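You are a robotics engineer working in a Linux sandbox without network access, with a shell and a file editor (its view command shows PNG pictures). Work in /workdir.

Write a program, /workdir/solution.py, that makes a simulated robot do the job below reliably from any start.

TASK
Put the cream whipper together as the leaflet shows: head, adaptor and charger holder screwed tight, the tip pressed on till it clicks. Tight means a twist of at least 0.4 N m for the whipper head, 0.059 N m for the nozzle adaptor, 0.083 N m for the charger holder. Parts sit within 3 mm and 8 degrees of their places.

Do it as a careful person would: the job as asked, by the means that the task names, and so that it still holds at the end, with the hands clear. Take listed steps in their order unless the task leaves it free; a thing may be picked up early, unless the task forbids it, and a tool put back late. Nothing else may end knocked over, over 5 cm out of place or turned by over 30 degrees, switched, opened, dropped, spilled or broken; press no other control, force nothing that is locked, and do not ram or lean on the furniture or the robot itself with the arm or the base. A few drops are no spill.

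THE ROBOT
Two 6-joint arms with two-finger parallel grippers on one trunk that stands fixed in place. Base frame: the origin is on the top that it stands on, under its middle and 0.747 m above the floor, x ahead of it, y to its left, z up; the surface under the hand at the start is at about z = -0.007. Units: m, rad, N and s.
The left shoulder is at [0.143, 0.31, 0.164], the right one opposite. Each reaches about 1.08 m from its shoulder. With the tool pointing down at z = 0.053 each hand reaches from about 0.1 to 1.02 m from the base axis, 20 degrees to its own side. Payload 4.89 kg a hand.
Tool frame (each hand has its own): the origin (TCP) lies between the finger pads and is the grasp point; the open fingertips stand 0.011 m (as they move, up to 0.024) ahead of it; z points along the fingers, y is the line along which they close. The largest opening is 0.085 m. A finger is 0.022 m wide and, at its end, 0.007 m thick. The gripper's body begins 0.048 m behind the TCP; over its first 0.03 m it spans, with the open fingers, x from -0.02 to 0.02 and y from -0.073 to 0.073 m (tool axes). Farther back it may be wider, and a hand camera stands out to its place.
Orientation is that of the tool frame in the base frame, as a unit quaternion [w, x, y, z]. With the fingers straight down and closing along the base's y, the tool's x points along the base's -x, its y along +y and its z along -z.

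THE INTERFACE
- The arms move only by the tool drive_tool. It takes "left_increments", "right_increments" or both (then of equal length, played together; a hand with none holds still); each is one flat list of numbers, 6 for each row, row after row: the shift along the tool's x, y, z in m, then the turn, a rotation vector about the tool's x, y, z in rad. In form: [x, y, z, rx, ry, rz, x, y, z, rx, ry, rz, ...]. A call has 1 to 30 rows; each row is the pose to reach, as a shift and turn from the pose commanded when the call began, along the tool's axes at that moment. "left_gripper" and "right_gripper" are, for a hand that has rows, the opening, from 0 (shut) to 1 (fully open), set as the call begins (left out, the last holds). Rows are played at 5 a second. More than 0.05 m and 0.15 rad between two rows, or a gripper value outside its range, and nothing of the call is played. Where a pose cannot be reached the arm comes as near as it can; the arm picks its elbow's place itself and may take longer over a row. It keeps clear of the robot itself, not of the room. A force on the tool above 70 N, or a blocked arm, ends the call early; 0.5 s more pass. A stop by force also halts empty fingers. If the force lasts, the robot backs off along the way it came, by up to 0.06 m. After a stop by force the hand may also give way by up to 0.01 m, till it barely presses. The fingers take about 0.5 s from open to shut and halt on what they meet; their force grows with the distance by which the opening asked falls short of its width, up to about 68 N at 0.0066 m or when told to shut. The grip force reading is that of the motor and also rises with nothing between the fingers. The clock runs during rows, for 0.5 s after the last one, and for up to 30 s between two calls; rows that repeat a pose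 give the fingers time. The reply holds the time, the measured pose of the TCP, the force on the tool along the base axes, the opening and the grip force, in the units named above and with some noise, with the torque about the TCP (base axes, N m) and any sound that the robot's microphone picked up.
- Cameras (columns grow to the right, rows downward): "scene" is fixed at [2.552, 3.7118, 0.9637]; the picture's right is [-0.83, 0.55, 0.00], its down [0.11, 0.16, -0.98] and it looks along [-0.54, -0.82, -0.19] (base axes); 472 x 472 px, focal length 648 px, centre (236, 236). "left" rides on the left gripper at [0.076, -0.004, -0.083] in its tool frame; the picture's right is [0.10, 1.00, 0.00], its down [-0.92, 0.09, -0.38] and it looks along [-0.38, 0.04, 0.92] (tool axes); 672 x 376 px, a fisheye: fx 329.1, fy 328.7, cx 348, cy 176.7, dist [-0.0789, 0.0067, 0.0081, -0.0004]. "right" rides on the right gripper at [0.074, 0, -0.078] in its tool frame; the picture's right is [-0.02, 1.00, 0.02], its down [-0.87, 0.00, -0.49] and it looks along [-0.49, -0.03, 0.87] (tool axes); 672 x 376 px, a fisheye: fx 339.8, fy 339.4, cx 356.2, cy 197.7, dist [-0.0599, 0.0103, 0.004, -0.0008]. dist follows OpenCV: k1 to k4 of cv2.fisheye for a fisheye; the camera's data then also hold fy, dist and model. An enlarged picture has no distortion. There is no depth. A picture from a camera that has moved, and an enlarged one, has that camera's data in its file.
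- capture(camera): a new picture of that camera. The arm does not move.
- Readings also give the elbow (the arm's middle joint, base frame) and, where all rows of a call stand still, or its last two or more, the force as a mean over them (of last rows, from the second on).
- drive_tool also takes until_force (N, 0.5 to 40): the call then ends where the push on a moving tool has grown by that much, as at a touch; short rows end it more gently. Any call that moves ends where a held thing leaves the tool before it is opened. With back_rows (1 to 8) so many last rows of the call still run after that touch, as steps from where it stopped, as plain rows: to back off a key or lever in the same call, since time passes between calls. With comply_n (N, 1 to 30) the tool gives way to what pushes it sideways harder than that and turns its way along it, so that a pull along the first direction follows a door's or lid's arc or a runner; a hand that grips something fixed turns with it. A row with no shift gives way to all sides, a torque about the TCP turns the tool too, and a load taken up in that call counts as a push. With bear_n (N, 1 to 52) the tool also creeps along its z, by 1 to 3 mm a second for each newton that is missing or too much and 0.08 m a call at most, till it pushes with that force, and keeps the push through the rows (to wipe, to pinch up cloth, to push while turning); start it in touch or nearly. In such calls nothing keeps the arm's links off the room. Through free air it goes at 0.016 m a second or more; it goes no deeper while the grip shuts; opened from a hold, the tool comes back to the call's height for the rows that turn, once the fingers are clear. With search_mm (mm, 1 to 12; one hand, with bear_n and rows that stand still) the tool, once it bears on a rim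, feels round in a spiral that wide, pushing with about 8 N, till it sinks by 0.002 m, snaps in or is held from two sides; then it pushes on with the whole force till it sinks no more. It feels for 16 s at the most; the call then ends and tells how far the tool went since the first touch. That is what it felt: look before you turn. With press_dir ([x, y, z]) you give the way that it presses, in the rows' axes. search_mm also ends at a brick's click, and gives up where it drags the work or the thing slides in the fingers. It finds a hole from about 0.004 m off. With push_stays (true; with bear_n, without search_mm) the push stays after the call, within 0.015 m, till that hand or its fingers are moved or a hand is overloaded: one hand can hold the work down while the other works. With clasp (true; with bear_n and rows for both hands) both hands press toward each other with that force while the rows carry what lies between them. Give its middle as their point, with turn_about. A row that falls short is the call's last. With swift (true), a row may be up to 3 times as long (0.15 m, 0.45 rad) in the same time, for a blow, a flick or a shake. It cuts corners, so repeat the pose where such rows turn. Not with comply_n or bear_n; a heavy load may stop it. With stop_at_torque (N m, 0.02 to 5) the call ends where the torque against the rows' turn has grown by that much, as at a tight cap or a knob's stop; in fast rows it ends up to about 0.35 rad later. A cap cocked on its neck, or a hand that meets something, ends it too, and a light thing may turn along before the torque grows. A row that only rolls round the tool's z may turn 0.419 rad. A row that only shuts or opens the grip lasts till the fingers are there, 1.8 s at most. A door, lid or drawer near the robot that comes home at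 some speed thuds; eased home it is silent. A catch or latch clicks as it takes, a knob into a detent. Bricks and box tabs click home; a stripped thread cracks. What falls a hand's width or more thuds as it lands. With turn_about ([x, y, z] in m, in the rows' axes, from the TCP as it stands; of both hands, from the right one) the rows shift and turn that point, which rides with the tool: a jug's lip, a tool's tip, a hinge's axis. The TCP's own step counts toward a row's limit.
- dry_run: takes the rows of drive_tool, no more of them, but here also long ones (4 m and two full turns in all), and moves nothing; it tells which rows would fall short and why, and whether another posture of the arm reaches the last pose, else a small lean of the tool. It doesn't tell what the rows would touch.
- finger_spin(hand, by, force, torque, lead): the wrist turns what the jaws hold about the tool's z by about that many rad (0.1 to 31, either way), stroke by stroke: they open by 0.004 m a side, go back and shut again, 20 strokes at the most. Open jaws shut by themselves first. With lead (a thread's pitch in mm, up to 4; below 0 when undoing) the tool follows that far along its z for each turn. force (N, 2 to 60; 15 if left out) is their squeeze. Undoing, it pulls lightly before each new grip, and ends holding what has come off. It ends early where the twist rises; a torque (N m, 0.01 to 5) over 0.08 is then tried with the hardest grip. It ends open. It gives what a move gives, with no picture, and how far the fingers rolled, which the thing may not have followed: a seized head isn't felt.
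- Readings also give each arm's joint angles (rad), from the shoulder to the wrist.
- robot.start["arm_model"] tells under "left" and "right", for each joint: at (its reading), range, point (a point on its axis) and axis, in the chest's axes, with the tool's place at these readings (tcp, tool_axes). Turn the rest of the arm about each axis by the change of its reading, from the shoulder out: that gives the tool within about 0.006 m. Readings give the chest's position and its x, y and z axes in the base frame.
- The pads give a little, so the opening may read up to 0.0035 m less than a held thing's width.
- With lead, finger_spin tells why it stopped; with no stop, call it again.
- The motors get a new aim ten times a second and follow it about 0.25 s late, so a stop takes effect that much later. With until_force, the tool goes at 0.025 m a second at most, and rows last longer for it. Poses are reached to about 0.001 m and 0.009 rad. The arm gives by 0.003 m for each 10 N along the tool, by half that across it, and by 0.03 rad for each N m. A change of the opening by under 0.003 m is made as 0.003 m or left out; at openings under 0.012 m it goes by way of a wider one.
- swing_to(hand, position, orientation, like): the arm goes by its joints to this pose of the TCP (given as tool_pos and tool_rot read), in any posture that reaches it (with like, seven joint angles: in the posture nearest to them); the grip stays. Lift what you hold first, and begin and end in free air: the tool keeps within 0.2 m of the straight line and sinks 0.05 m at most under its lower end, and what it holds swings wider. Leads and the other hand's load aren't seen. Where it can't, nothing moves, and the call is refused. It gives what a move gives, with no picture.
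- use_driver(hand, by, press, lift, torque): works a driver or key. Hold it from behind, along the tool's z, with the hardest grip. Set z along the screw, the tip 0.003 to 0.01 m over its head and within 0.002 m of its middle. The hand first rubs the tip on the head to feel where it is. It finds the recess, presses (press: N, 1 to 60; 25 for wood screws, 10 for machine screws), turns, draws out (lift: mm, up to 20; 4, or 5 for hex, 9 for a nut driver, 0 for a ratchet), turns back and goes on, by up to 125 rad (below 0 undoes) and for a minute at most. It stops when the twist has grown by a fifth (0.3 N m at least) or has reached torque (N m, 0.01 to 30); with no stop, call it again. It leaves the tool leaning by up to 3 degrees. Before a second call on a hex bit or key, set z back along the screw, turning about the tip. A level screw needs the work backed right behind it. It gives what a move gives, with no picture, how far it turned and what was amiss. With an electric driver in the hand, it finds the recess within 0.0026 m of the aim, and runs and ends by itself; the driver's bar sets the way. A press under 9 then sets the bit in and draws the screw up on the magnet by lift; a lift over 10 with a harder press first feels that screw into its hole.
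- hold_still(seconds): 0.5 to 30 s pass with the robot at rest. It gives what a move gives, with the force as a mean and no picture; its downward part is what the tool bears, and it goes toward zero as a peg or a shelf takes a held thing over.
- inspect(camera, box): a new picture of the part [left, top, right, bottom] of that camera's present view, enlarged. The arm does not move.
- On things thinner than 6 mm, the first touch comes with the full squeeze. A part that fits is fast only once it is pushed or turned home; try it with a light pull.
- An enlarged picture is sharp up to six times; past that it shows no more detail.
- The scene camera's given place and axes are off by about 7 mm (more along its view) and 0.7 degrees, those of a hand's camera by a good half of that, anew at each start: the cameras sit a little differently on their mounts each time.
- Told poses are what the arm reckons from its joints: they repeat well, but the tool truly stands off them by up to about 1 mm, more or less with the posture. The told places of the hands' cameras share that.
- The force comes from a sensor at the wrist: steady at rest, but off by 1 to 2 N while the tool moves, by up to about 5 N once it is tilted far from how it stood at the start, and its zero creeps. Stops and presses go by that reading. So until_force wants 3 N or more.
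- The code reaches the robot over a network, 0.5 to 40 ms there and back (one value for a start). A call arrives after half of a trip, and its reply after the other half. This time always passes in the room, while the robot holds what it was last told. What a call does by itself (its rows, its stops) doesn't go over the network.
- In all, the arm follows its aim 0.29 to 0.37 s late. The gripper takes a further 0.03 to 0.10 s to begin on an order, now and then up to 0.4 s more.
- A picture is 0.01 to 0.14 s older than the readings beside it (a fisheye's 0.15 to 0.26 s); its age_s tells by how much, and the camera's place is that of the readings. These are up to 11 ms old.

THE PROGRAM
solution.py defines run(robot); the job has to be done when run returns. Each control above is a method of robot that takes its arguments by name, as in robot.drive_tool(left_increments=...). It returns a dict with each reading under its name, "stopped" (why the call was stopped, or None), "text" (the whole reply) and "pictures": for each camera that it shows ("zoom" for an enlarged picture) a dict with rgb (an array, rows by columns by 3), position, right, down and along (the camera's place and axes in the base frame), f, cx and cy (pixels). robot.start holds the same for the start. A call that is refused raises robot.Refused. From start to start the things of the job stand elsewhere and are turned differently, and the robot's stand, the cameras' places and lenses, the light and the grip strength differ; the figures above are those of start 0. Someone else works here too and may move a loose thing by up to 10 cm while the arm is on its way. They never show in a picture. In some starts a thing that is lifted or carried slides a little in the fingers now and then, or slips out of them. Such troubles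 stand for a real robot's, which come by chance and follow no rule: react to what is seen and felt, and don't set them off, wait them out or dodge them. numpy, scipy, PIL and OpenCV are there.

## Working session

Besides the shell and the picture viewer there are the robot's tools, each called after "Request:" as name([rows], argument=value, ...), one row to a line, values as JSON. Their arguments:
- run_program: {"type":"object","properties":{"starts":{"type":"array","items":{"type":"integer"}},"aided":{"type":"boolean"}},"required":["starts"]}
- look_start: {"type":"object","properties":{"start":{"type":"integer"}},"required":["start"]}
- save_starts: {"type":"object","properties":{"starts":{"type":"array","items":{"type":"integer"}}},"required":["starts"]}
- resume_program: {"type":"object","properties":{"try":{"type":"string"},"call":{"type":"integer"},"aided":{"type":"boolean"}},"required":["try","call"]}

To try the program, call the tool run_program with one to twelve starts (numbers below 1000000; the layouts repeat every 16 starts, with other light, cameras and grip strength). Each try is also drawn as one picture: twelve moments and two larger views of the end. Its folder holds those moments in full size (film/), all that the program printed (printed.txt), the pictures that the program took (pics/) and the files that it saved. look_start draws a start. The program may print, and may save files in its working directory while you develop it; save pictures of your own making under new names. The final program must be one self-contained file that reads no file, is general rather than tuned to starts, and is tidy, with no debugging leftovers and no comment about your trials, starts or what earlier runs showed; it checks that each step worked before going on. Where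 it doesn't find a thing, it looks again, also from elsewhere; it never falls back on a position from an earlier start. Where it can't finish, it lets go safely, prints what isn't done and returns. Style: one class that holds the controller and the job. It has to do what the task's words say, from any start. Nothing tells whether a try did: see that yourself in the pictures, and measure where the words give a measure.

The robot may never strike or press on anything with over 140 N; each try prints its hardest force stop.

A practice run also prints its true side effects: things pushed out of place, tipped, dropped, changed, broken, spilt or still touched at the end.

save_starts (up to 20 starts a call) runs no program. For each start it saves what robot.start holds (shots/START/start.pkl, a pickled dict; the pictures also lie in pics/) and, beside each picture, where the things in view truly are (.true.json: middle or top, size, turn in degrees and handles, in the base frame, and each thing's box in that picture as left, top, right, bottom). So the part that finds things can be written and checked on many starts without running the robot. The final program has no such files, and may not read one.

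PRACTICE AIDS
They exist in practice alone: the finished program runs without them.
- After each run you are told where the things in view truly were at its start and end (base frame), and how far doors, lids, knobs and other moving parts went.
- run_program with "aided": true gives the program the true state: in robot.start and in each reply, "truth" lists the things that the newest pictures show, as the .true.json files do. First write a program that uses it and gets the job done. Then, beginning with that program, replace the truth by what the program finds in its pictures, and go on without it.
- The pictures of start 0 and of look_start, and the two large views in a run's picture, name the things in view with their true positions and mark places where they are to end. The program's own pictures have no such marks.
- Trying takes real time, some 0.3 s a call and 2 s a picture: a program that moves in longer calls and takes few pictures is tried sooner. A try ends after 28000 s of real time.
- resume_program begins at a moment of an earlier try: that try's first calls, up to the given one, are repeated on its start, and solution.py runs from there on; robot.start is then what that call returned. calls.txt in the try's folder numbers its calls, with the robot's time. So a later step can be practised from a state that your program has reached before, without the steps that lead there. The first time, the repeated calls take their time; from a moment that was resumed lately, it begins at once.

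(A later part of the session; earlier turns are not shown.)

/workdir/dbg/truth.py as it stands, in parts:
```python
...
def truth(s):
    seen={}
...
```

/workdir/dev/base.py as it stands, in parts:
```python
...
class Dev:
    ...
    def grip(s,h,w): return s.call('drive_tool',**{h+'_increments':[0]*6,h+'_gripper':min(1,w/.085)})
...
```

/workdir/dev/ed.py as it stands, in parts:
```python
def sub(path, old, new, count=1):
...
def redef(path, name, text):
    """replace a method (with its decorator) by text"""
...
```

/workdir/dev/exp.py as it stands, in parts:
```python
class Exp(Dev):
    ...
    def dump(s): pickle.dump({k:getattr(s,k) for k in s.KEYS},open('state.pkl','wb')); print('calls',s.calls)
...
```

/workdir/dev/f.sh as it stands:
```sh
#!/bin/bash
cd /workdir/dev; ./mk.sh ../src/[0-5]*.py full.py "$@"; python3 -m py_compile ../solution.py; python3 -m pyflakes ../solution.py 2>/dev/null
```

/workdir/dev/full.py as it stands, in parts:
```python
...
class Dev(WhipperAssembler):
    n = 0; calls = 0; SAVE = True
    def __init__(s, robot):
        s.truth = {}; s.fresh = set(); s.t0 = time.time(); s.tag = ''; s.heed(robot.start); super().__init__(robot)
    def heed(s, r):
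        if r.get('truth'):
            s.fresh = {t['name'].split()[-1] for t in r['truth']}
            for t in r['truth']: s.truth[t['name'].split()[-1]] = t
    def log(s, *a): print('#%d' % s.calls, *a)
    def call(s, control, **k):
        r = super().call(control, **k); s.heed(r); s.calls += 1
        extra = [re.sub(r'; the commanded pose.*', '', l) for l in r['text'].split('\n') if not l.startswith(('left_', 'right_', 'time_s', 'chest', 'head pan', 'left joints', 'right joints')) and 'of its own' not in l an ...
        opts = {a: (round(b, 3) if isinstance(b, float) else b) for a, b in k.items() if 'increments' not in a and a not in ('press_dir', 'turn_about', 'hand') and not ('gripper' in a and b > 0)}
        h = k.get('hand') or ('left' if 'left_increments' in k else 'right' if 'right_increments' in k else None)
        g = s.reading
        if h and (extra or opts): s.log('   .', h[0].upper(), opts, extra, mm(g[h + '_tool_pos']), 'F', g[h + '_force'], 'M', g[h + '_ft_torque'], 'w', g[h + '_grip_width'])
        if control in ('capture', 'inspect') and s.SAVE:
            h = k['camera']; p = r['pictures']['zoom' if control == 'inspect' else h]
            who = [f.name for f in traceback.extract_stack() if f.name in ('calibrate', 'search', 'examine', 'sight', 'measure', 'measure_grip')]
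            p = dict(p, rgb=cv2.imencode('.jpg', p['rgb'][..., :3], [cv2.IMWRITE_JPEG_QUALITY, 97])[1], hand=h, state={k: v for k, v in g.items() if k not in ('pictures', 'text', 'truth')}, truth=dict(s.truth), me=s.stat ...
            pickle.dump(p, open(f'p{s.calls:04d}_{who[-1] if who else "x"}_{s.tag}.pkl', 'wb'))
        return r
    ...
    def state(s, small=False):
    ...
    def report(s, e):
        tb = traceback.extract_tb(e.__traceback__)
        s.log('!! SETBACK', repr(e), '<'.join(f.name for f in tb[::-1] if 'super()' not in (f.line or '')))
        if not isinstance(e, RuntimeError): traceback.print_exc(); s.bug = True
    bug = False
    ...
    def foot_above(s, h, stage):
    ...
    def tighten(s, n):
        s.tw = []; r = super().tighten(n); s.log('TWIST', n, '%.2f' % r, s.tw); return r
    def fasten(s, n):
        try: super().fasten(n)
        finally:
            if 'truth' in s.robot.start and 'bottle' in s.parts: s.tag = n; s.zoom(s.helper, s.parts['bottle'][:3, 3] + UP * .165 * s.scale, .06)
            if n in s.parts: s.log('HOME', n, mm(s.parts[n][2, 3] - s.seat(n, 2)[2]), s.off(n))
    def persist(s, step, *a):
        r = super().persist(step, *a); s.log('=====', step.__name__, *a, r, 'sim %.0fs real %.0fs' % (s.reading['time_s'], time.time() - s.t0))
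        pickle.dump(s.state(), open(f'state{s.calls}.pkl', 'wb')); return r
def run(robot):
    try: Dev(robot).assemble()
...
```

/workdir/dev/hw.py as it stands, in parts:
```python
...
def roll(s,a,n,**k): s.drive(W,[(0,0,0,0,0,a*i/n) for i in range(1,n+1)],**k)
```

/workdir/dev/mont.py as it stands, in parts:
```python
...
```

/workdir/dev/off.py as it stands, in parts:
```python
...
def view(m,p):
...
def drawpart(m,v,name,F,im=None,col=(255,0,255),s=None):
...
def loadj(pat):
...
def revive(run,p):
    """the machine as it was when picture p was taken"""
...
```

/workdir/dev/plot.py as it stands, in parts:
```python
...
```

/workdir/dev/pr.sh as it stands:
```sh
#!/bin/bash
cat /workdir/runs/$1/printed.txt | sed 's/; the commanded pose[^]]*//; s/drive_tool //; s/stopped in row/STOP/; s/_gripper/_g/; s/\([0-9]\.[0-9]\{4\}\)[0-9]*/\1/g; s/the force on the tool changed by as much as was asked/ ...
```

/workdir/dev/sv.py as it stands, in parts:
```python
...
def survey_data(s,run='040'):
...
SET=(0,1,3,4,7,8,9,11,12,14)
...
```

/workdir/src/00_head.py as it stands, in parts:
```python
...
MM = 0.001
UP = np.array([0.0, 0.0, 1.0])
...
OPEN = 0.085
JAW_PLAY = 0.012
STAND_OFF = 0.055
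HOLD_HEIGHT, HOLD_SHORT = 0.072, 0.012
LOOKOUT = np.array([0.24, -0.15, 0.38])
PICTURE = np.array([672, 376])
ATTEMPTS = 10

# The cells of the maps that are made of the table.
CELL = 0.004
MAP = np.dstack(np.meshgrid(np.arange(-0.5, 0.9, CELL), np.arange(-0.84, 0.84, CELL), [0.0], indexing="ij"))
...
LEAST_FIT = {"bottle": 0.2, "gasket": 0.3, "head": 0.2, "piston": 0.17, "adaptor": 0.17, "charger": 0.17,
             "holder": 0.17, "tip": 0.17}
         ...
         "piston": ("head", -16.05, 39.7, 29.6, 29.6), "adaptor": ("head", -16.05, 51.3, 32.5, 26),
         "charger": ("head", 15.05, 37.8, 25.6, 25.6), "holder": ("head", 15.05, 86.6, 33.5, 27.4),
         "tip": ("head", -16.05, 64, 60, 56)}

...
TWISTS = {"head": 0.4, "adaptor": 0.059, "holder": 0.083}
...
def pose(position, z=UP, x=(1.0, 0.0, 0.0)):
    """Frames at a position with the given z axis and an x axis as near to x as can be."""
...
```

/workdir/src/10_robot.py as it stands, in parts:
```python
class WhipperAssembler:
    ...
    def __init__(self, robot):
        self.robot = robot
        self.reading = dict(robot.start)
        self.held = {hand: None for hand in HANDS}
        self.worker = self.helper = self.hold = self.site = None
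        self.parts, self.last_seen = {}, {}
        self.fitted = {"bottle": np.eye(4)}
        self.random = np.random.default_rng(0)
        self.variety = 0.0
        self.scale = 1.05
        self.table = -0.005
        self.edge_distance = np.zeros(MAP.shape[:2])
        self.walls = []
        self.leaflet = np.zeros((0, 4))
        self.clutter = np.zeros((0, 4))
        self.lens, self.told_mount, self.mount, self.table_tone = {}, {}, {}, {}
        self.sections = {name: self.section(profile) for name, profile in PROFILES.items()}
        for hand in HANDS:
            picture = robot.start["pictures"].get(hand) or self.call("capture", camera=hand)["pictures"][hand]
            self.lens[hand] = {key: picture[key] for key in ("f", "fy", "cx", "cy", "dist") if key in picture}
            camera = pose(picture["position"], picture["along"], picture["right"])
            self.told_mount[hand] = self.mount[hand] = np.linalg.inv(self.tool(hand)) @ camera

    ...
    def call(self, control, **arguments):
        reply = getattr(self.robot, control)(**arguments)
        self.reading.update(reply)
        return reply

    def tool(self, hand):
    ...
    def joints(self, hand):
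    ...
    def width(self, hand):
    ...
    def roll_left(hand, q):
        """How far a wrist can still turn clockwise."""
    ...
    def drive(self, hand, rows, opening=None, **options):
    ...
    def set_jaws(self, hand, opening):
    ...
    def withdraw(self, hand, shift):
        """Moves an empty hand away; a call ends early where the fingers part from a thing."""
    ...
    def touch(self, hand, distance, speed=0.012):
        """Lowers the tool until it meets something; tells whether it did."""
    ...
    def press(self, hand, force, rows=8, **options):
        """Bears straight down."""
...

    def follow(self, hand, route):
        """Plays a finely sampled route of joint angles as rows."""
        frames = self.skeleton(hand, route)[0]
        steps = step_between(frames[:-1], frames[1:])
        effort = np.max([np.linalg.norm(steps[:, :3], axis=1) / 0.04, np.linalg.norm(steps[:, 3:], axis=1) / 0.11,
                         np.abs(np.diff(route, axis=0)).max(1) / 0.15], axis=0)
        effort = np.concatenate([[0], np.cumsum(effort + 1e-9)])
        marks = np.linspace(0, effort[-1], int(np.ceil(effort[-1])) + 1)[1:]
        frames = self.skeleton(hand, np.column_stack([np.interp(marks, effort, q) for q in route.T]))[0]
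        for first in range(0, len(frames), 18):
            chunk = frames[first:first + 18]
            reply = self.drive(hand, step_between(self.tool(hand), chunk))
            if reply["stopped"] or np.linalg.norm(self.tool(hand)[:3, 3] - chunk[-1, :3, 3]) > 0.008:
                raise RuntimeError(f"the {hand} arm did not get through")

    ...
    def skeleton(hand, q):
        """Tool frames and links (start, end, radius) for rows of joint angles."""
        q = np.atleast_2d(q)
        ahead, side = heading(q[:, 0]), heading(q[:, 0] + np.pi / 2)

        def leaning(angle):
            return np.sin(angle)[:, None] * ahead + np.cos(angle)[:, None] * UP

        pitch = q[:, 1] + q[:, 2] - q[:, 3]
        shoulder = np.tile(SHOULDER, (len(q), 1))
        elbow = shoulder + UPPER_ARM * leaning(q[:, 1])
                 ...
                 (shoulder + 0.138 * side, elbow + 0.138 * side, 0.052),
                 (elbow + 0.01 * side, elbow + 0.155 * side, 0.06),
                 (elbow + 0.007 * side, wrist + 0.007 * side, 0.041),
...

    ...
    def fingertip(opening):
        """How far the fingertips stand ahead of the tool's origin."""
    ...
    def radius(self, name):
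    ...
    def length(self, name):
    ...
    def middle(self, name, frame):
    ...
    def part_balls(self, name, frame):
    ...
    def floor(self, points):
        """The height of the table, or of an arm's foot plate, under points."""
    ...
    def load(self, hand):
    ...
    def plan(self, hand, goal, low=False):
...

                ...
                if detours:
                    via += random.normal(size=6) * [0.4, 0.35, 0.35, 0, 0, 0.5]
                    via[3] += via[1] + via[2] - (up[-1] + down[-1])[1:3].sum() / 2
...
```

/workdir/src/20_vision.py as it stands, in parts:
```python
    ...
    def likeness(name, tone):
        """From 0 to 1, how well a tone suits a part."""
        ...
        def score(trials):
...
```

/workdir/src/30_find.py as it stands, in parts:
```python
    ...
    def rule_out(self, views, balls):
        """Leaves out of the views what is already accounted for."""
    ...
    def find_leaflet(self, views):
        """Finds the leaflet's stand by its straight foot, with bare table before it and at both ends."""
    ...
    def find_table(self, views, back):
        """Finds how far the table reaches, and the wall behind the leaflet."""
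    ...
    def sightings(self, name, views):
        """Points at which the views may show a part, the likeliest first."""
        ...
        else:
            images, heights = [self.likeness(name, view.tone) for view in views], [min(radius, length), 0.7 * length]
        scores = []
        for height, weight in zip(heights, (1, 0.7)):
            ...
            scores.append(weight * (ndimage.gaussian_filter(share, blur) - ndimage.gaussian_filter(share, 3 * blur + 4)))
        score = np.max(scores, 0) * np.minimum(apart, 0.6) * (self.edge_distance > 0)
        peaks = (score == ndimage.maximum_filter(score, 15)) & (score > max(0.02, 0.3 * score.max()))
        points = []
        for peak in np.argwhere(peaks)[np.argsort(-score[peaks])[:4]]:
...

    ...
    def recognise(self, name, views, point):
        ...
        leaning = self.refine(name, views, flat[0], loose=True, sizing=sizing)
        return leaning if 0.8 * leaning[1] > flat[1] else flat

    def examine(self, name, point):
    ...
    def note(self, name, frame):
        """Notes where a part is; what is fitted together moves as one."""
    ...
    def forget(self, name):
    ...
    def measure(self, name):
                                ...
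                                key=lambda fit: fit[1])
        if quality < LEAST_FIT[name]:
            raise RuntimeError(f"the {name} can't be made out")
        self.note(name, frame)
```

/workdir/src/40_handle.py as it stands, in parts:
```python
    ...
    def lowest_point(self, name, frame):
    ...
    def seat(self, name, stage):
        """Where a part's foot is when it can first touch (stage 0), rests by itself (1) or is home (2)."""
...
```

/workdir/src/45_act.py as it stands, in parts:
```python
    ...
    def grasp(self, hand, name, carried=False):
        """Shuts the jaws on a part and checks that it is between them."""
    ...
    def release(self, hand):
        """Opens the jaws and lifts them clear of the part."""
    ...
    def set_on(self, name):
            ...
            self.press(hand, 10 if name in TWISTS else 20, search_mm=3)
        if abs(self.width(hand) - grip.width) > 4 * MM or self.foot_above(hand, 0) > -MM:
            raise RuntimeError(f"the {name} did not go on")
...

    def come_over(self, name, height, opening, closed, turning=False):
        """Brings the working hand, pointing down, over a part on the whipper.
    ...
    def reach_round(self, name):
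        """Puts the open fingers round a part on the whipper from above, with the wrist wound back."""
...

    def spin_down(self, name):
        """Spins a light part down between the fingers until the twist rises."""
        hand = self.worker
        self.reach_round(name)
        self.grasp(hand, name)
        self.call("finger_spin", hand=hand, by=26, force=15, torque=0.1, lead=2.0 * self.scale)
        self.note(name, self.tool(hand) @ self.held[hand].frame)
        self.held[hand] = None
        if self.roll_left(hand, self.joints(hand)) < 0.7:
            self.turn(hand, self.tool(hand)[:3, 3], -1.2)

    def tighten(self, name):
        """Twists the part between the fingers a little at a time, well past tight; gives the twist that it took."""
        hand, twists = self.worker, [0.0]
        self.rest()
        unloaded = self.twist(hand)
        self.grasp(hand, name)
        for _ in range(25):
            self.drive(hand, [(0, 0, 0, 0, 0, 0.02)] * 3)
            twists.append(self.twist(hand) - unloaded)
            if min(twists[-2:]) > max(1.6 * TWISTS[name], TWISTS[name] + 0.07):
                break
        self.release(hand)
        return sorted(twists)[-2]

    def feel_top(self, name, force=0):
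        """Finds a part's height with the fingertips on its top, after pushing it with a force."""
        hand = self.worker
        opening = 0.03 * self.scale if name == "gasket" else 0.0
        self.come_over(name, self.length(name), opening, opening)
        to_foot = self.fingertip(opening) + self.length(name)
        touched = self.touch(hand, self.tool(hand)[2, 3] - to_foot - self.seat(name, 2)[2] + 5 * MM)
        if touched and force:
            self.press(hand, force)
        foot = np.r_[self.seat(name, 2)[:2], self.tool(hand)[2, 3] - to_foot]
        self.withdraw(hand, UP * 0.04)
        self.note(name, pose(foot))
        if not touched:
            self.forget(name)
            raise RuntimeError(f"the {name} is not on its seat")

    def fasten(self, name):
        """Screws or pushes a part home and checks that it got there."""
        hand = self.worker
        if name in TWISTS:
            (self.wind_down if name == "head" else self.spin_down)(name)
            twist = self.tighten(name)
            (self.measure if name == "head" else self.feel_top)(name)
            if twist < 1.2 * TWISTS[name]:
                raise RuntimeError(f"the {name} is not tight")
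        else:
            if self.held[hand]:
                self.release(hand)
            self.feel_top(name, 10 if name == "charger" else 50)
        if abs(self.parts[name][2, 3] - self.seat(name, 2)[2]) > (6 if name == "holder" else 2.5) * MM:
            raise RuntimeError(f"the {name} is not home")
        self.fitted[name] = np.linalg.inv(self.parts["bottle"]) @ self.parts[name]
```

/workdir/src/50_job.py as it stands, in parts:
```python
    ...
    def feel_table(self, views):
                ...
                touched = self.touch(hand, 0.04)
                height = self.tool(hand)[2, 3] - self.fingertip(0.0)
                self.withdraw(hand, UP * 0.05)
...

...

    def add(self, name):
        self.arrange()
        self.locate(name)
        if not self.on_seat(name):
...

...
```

```bash
cd /workdir/dev && cat sv.py t10.py | head -70; cat > /tmp/a.py <<'E'
exec(open('off.py').read())
P=[p for p in loadj('041_start1/p00[0-4]*calib*') if 'dist' in p]
m=revive('041_start1',P[-1]); m.table_tone=pickle.load(open('/workdir/runs/041_start1/state172.pkl','rb'))['table_tone']
ims=[]
for p in P:
    v=view(m,p); im=p['rgb'].copy(); im[~v.clear]=im[~v.clear]//2+np.uint8([0,0,100]); l=m.likeness('holder',v.tone)>0.5; im[l&v.clear]=(255,0,0); ims.append(im)
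from PIL import Image
Image.fromarray(np.vstack([np.hstack(ims[i:i+2]) for i in range(0,10,2)])).save('/workdir/dbg/a.png')
E
python3 - < /tmp/a.py
```

```text
exec(open('off.py').read()); sys.path.insert(0,'/workdir/dbg'); from truth import truth
import os
def survey_data(s,run='040'):
    m=machine(s); P=loadp(f'/workdir/runs/{run}_start{s}/*survey.pkl'); V=[view(m,p) for p in P]
    for h in HANDS:
        t=np.vstack([m.sample(v.tone,m.project(v,grid(np.arange(.1,.4,.01),np.arange(-.3,.3,.01),[0])))[m.sample(v.clear.astype(np.float32),m.project(v,grid(np.arange(.1,.4,.01),np.arange(-.3,.3,.01),[0])),0)>.9] for v in V if v.hand==h])
        m.table_tone[h]=np.median(t,0)
        m.mount[h],q=m.fit_mount([view(m,p) for p in loadp(f'/workdir/runs/{run}_start{s}/*finger.pkl') if p['hand']==h])
    V=[view(m,p) for p in P]; m.truth=P[-1]['truth']
    return m,V
SET=(0,1,3,4,7,8,9,11,12,14)
def show(a): return np.ascontiguousarray(np.clip(a,0,255).astype(np.uint8)[::-1,::-1])
exec(open('sv.py').read()); exec(open('devmix.py').read()); exec(open('plot.py').read())
def world(s):
    f=f'/tmp/w{s}.pkl'
    if not os.path.exists(f):
        m,V=survey_data(s); back=m.find_leaflet(V); m.find_table(V,back); m.rule_out(V,m.leaflet)
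        m.scale=m.truth['bottle']['size'][2]/.122; m.table=m.truth['bottle']['foot_top_z'][0]
        for n in PARTS: m.parts[n]=Dev.true_frame(m,n); m.rule_out(V,m.part_balls(n,m.parts[n]))
        m.find_clutter(V); pickle.dump({k:getattr(m,k) for k in ('parts','scale','table','walls','leaflet','clutter','edge_distance','mount')},open(f,'wb'))
    m=machine(s); m.__dict__.update(pickle.load(open(f,'rb'))); return m
if __name__=='__main__':
  ims=[]
  for s in map(int,sys.argv[1:]):
    m=world(s); t=time.time(); r=m.choose_site(); print(s,r,m.helper,m.site,m.parts['bottle'][:2,3],r and m.hold,'%.0fs'%(time.time()-t))
    print('   no grips',{h:[n for n in PARTS if not m.free_grips(h,n,m.surroundings([n]))] for h in HANDS})
    ims.append(plot(m,title=str(s)))
    if not r: continue
    m.note('bottle',pose(m.site)); out=[]
    for n in PARTS[1:]:
        p=m.choose_pick(m.worker,n,m.helping_arm()); out.append(n+(' NONE' if p is None else ' %.0f/%.0f'%(np.degrees(np.arccos(-p[2,2])),np.degrees(np.arccos(-p[:3,2]@m.parts[n][:3,2])))))
    print('   ',' | '.join(out))
  sheet(ims,3)
```

View /workdir/dbg/a.png

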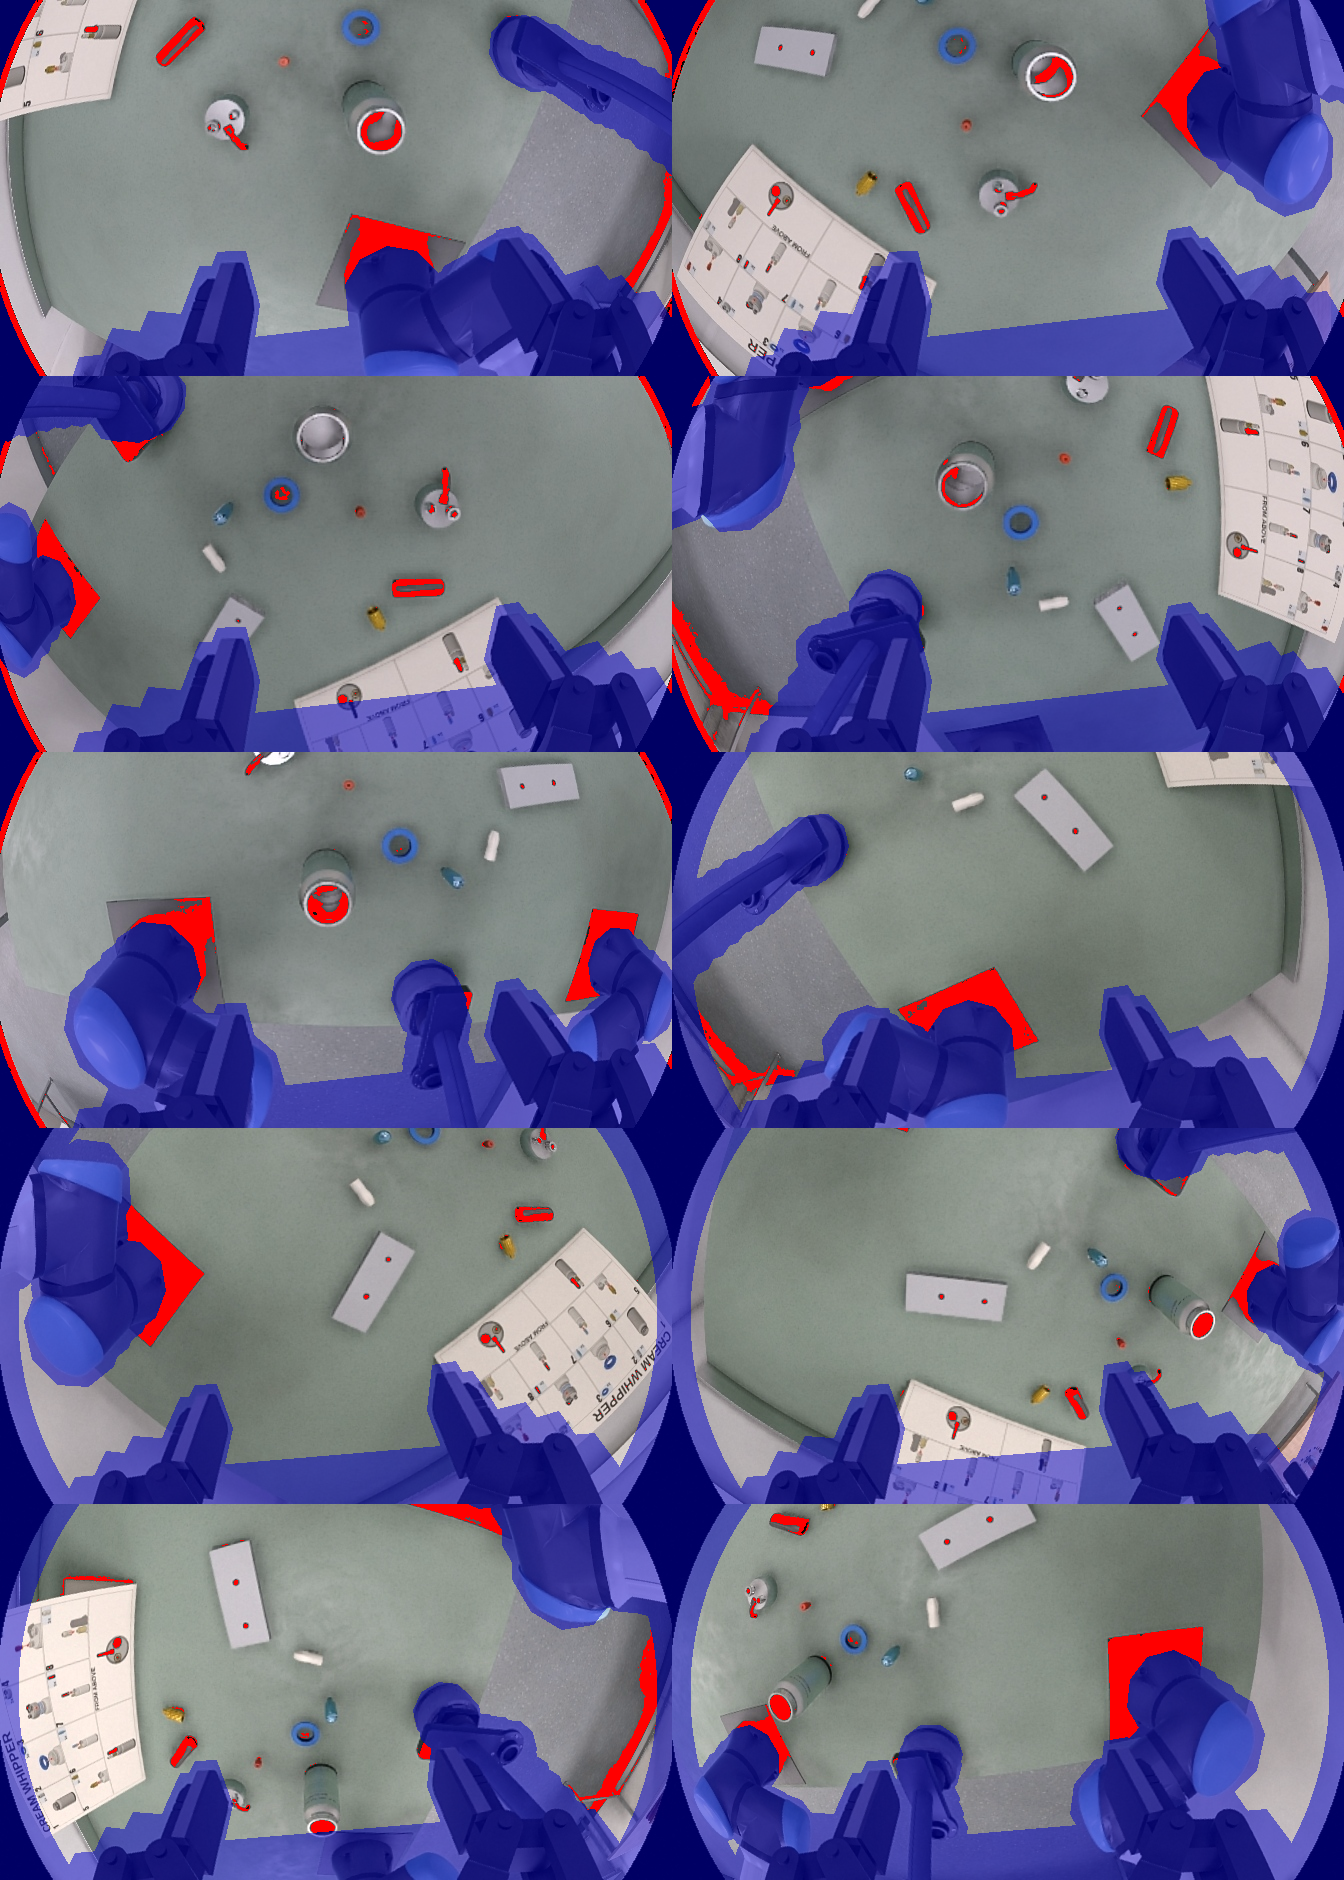

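```bash
cd /workdir/dev && cp -r ../src /tmp/src_041 && python3 - <<'E'
exec(open('ed.py').read())
# elbow margin, route variety
sub(R,"(elbow + 0.01 * side, elbow + 0.155 * side, 0.06)","(elbow + 0.01 * side, elbow + 0.155 * side, 0.082)")
sub(R,"""        random = np.random.default_rng(0)
        for wanted, detours in ((0.02, 0), (0.008, 0), (0.008, 25), (0.002, 25)):""",
"""        stages = [(0.04, 5)] * (self.variety > 0) + [(0.02, 0), (0.008, 0), (0.008, 25), (0.002, 25)]
        for wanted, detours in stages:""")
sub(R,"via += random.normal(size=6)","via += self.random.normal(size=6)")
# sightings
sub(F,"""            images, heights = [self.likeness(name, view.tone) for view in views], [min(radius, length), 0.7 * length]
""","""            images = [ndimage.grey_closing(self.likeness(name, view.tone), 7) for view in views]
            heights = [min(radius, length), 0.7 * length]
""")
sub(F,"""        score = np.max(scores, 0) * np.minimum(apart, 0.6) * (self.edge_distance > 0)
""","""        score = np.max(scores, 0) * np.minimum(apart, 0.6) * (self.edge_distance > 0)
        score[self.floor(MAP) > self.table] *= 0.3
""")
sub(F,"""        return leaning if 0.8 * leaning[1] > flat[1] else flat
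""","""        possible = self.lowest_point(name, leaning[0]) > self.table - 1.5 * MM
        return leaning if possible and 0.8 * leaning[1] > flat[1] else flat
""")
sub(H,'86.6, 33.5, 27.4)','86.6, 34, 26.2)'); sub(H,'64, 60, 56)','64, 60, 55)')
sub(H,"ATTEMPTS = 10\n","ATTEMPTS = 10\nSTROKES = 500\n")
sub(H,"JAW_PLAY = 0.012\n","JAW_PLAY = 0.012\nTIP_GIVE = 0.7 * MM\n")
sub(J,"height = self.tool(hand)[2, 3] - self.fingertip(0.0)","height = self.tool(hand)[2, 3] - self.fingertip(0.0) + TIP_GIVE")
sub(R,"""        self.reading.update(reply)
""","""        self.reading.update(reply)
        self.clicked |= "snap" in reply["text"] or "click" in reply["text"]
""")
sub(R,"        self.variety = 0.0\n","        self.variety = 0.0\n        self.clicked = False\n")
sub(R,"""    def follow(self""",'''    def roll(self, hand, angle, opening=None):
        """Turns the wrist clockwise."""
        count = int(np.ceil(abs(angle) / 0.4))
        return self.drive(hand, np.outer(np.arange(1, count + 1) / count, (0, 0, 0, 0, 0, angle)), opening)

    def follow(self''')
sub(C,"""        if abs(self.width(hand) - grip.width) > 4 * MM or self.foot_above(hand, 0) > -MM:""",
"""        if abs(self.width(hand) - grip.width) > 4 * MM or self.foot_above(hand, 0) > (MM if name == "gasket" else -MM):""")
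redef(C,'spin_down','''
    def spin_down(self, name):
        """Spins a light part down between the fingers until the twist rises."""
        hand = self.worker
        self.reach_round(name)
        self.grasp(hand, name)
        force, torque = (25, 0.25) if name == "holder" else (15, 0.1)
        self.call("finger_spin", hand=hand, by=30, force=force, torque=torque, lead=2.0 * self.scale)
        self.note(name, self.tool(hand) @ self.held[hand].frame)
        self.held[hand] = None
        if self.roll_left(hand, self.joints(hand)) < 0.7:
            self.roll(hand, -1.2)

    def work_free(self, name):
        """Works a part past a stiff spot with short, firm twists, easing off after each, until it turns lightly."""
        hand, opening = self.worker, 2 * self.radius(name) + JAW_PLAY / 2
        self.reach_round(name)
        unloaded, stroke, light = self.twist(hand), 0.15, 0.0
        for _ in range(STROKES):
            if self.roll_left(hand, self.joints(hand)) < 0.5:
                self.set_jaws(hand, opening)
                self.roll(hand, -2.8)
            if self.roll(hand, stroke, opening=0)["stopped"] or light > 1.2:
                break
            twist = self.twist(hand) - unloaded
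            light = light + stroke if twist < 0.2 else 0.0
            if not light:
                self.drive(hand, [(0, 0, 0, 0, 0, 0.01), (0, 0, 0, 0, 0, 0.06 * (twist < 0.52) - stroke)], opening)
                stroke = np.clip(stroke + 0.05 * (0.8 - twist), 0.12, 0.3)
        self.set_jaws(hand, opening)
''')
redef(C,'feel_top','''
    def feel_top(self, name, force=0):
        """Finds a part's height with the fingertips on its top, after pushing it with a force."""
        hand = self.worker
        opening = 0.03 * self.scale if name == "gasket" else 0.0
        self.come_over(name, self.length(name), opening, opening)
        to_foot = self.fingertip(opening) - TIP_GIVE * (1 + force / 50) + self.length(name)
        touched = self.touch(hand, self.tool(hand)[2, 3] - to_foot - self.seat(name, 2)[2] + 5 * MM)
        if touched and force:
            self.press(hand, force)
            if name == "tip" and not self.clicked:
                self.press(hand, 52, rows=20)
        foot = np.r_[self.seat(name, 2)[:2], self.tool(hand)[2, 3] - to_foot]
        self.withdraw(hand, UP * 0.04)
        self.note(name, pose(foot))
        if not touched:
            self.forget(name)
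            raise RuntimeError(f"the {name} is not on its seat")

    def is_home(self, name):
        return abs(self.parts[name][2, 3] - self.seat(name, 2)[2]) < 2.5 * MM

    def screw(self, name):
        """Screws a part down as far as it goes and finds out how far that is."""
        (self.wind_down if name == "head" else self.spin_down)(name)
        twist = self.tighten(name)
        (self.measure if name == "head" else self.feel_top)(name)
        if twist < 1.2 * TWISTS[name]:
            raise RuntimeError(f"the {name} is not tight")
''')
redef(C,'fasten','''
    def fasten(self, name):
        """Screws or pushes a part home and checks that it got there."""
        hand = self.worker
        if name in TWISTS:
            self.screw(name)
            if name == "holder" and not self.is_home(name):
                self.work_free(name)
                self.screw(name)
        else:
            if self.held[hand]:
                self.release(hand)
            self.feel_top(name, 10 if name == "charger" else 50)
        if not self.is_home(name):
            raise RuntimeError(f"the {name} is not home")
        self.fitted[name] = np.linalg.inv(self.parts["bottle"]) @ self.parts[name]
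''')
sub(J,"""    def add(self, name):
""","""    def add(self, name):
        self.clicked = False
""")
sub('/workdir/dev/full.py',"    def fasten(s, n):","""    def work_free(s, n):
        s.tw = []; log = s.log; s.log = lambda *a: None
        try: super().work_free(n)
        finally: s.log = log; s.log('WORKED', len(s.tw), 'grip', s.reading[s.helper + '_finger_force'], s.tw[:14], s.tw[-14:])
    def fasten(s, n):""")
E
cat > /tmp/a.py <<'E'
exec(open('sv.py').read())
for s in SET:
    m,V=survey_data(s); back=m.find_leaflet(V); m.find_table(V,back); m.rule_out(V,m.leaflet); m.table=m.truth['bottle']['foot_top_z'][0]
    W=pickle.load(open(f'/tmp/w{s}.pkl','rb')); out=[]
    for n in ("gasket", "piston", "adaptor", "charger", "bottle", "holder", "tip", "head"):
        pts=m.sightings(n,V); d=[np.linalg.norm((p-m.middle(n,W['parts'][n]))[:2])*1e3 for p in pts]
        out.append('%s %d/%d %.0f'%(n[:4],np.argmin(d),len(d),min(d))); m.rule_out(V,m.part_balls(n,W['parts'][n]))
    print(s,' | '.join(out))
E
python3 - < /tmp/a.py
cat > /tmp/a.py <<'E'
exec(open('off.py').read())
from PIL import Image
ims=[]
for pat in ('p057[0-7]*measure_head*',):
    P=loadj('041_start1/'+pat); m=revive('041_start1',P[-1]); V=[view(m,p) for p in P]
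    ims+=[drawpart(m,v,'head',m.parts['head']) for v in V]
Image.fromarray(np.hstack([cv2.resize(i,(672,672)) for i in ims])).save('/workdir/dbg/a.png')
E
python3 - < /tmp/a.py
```

```text
0 gask 0/1 3 | pist 0/1 4 | adap 0/1 3 | char 0/1 5 | bott 0/4 7 | hold 1/4 5 | tip 0/4 1 | head 0/4 1
1 gask 0/1 4 | pist 0/1 1 | adap 0/1 3 | char 0/1 1 | bott 0/4 0 | hold 0/4 14 | tip 0/4 2 | head 0/4 1
3 gask 0/1 1 | pist 0/1 9 | adap 0/1 3 | char 0/1 4 | bott 0/4 8 | hold 0/4 1 | tip 0/4 1 | head 0/4 1
4 gask 0/1 1 | pist 0/1 0 | adap 0/1 5 | char 0/1 2 | bott 1/4 24 | hold 0/4 13 | tip 0/4 1 | head 0/4 2
7 gask 0/1 1 | pist 0/1 5 | adap 0/1 3 | char 0/1 5 | bott 0/4 6 | hold 0/4 4 | tip 0/4 2 | head 0/4 1
8 gask 0/1 1 | pist 0/1 4 | adap 0/1 3 | char 0/1 3 | bott 0/4 3 | hold 1/4 2 | tip 0/4 1 | head 0/4 3
9 gask 0/1 1 | pist 0/1 2 | adap 0/1 3 | char 0/1 13 | bott 0/4 8 | hold 0/4 1 | tip 0/4 0 | head 0/4 3
11 gask 0/1 1 | pist 0/1 7 | adap 0/1 4 | char 0/1 11 | bott 0/4 14 | hold 1/4 1 | tip 0/4 2 | head 0/4 3
12 gask 0/1 3 | pist 0/1 2 | adap 0/1 4 | char 0/1 12 | bott 0/4 4 | hold 0/4 2 | tip 0/4 1 | head 0/4 1
14 gask 0/2 1 | pist 0/1 4 | adap 0/1 5 | char 0/1 15 | bott 0/4 6 | hold 0/4 3 | tip 0/4 1 | head 0/4 1
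```

View /workdir/dbg/a.png

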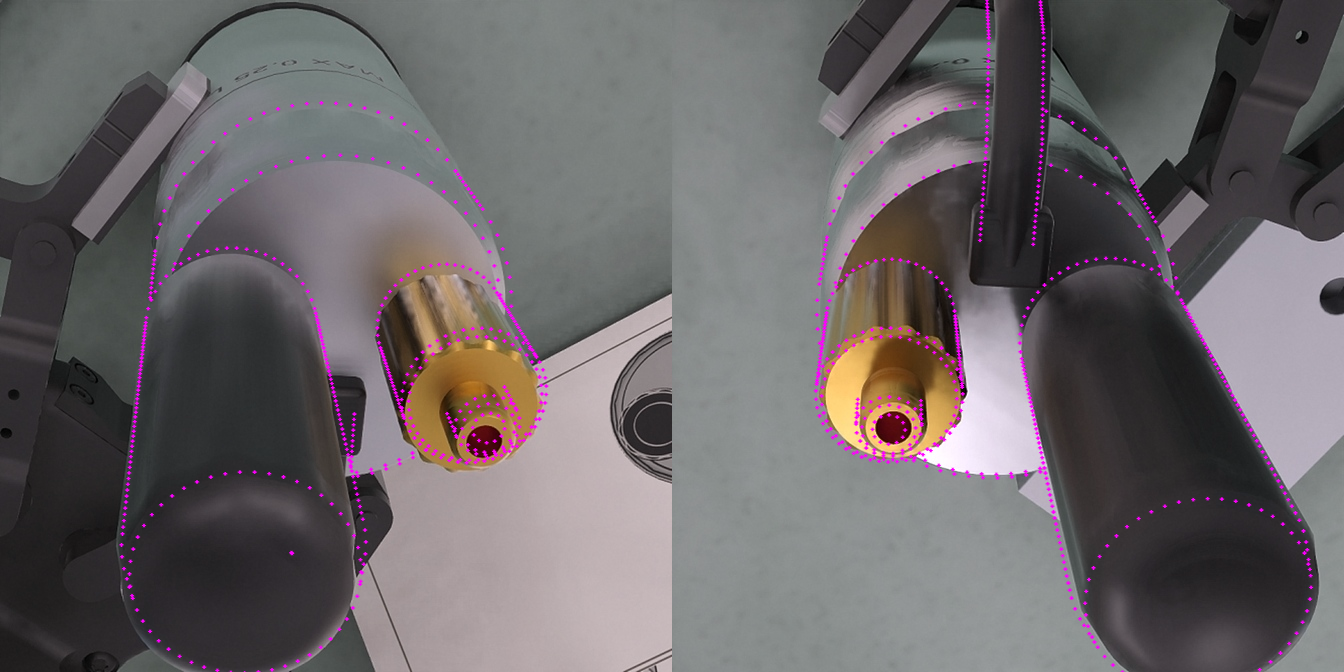

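```bash
cd /workdir/dev && python3 - <<'E'
exec(open('ed.py').read())
sub(F,"""        if quality < LEAST_FIT[name]:
            raise RuntimeError(f"the {name} can't be made out")""","""        if quality < 0.7 * LEAST_FIT[name]:
            raise RuntimeError(f"the {name} can't be made out")""")
sub('/workdir/dev/full.py',"        r = super().call(control, **k); s.heed(r); s.calls += 1\n","        r = super().call(control, **k); s.heed(r); s.calls += 1\n        if time.time() - s.t0 > s.LIMIT: print('TIME OUT'); raise SystemExit\n")
sub('/workdir/dev/full.py',"n = 0; calls = 0; SAVE = True","n = 0; calls = 0; SAVE = True; LIMIT = 5000")
sub('/workdir/dev/full.py',"    def log(s, *a): print('#%d' % s.calls, *a)","""    def log(s, *a):
        with open('log.txt', 'a') as f: print('#%d' % s.calls, *a, file=f)""")
sub('/workdir/dev/full.py',"        if not isinstance(e, RuntimeError)","        pickle.dump(s.state(), open(f'state{s.calls}.pkl', 'wb'))\n        if not isinstance(e, RuntimeError)")
E
sed -i 's#cat /workdir/runs/$1/printed.txt#cat /workdir/runs/$1/log.txt /workdir/runs/$1/printed.txt 2>/dev/null#' pr.sh; ./f.sh; python3 t10.py 0 3 14 12; df -h /workdir | tail -1
```

```text
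0 True right [ 0.205 -0.035 -0.007] [0.237 0.254] [ 1.2397  0.4012  2.6458  1.4762 -2.1822 -0.    ] 5s
   no grips {'left': [], 'right': []}
    gasket 0/0 | head 0/0 | piston 45/45 | adaptor 15/75 | charger 0/0 | holder 30/60 | tip 15/105
3 True left [ 0.345  0.14  -0.001] [ 0.232 -0.325] [ 0.7906  0.3628  2.6865  1.4786 -2.1519 -0.    ] 8s
   no grips {'left': [], 'right': []}
    gasket 0/0 | head NONE | piston 45/45 | adaptor 15/75 | charger 0/0 | holder 15/75 | tip 15/75
14 True left [ 0.275  0.07  -0.008] [ 0.216 -0.394] [ 1.0679  0.4083  2.6338  1.4713 -2.2199 -0.    ] 6s
   no grips {'left': [], 'right': ['tip']}
    gasket 0/0 | head NONE | piston 45/45 | adaptor NONE | charger 0/0 | holder 15/75 | tip NONE
12 True left [ 0.135 -0.105 -0.008] [ 0.195 -0.038] [ 0.7339  0.4403  2.5048  1.3743 -0.6292  0.    ] 10s
   no grips {'left': [], 'right': ['charger']}
    gasket NONE | head 0/0 | piston 45/45 | adaptor 0/90 | charger NONE | holder 15/105 | tip 15/75
/dev/vda        252G  3.5G   78G   5% /
```

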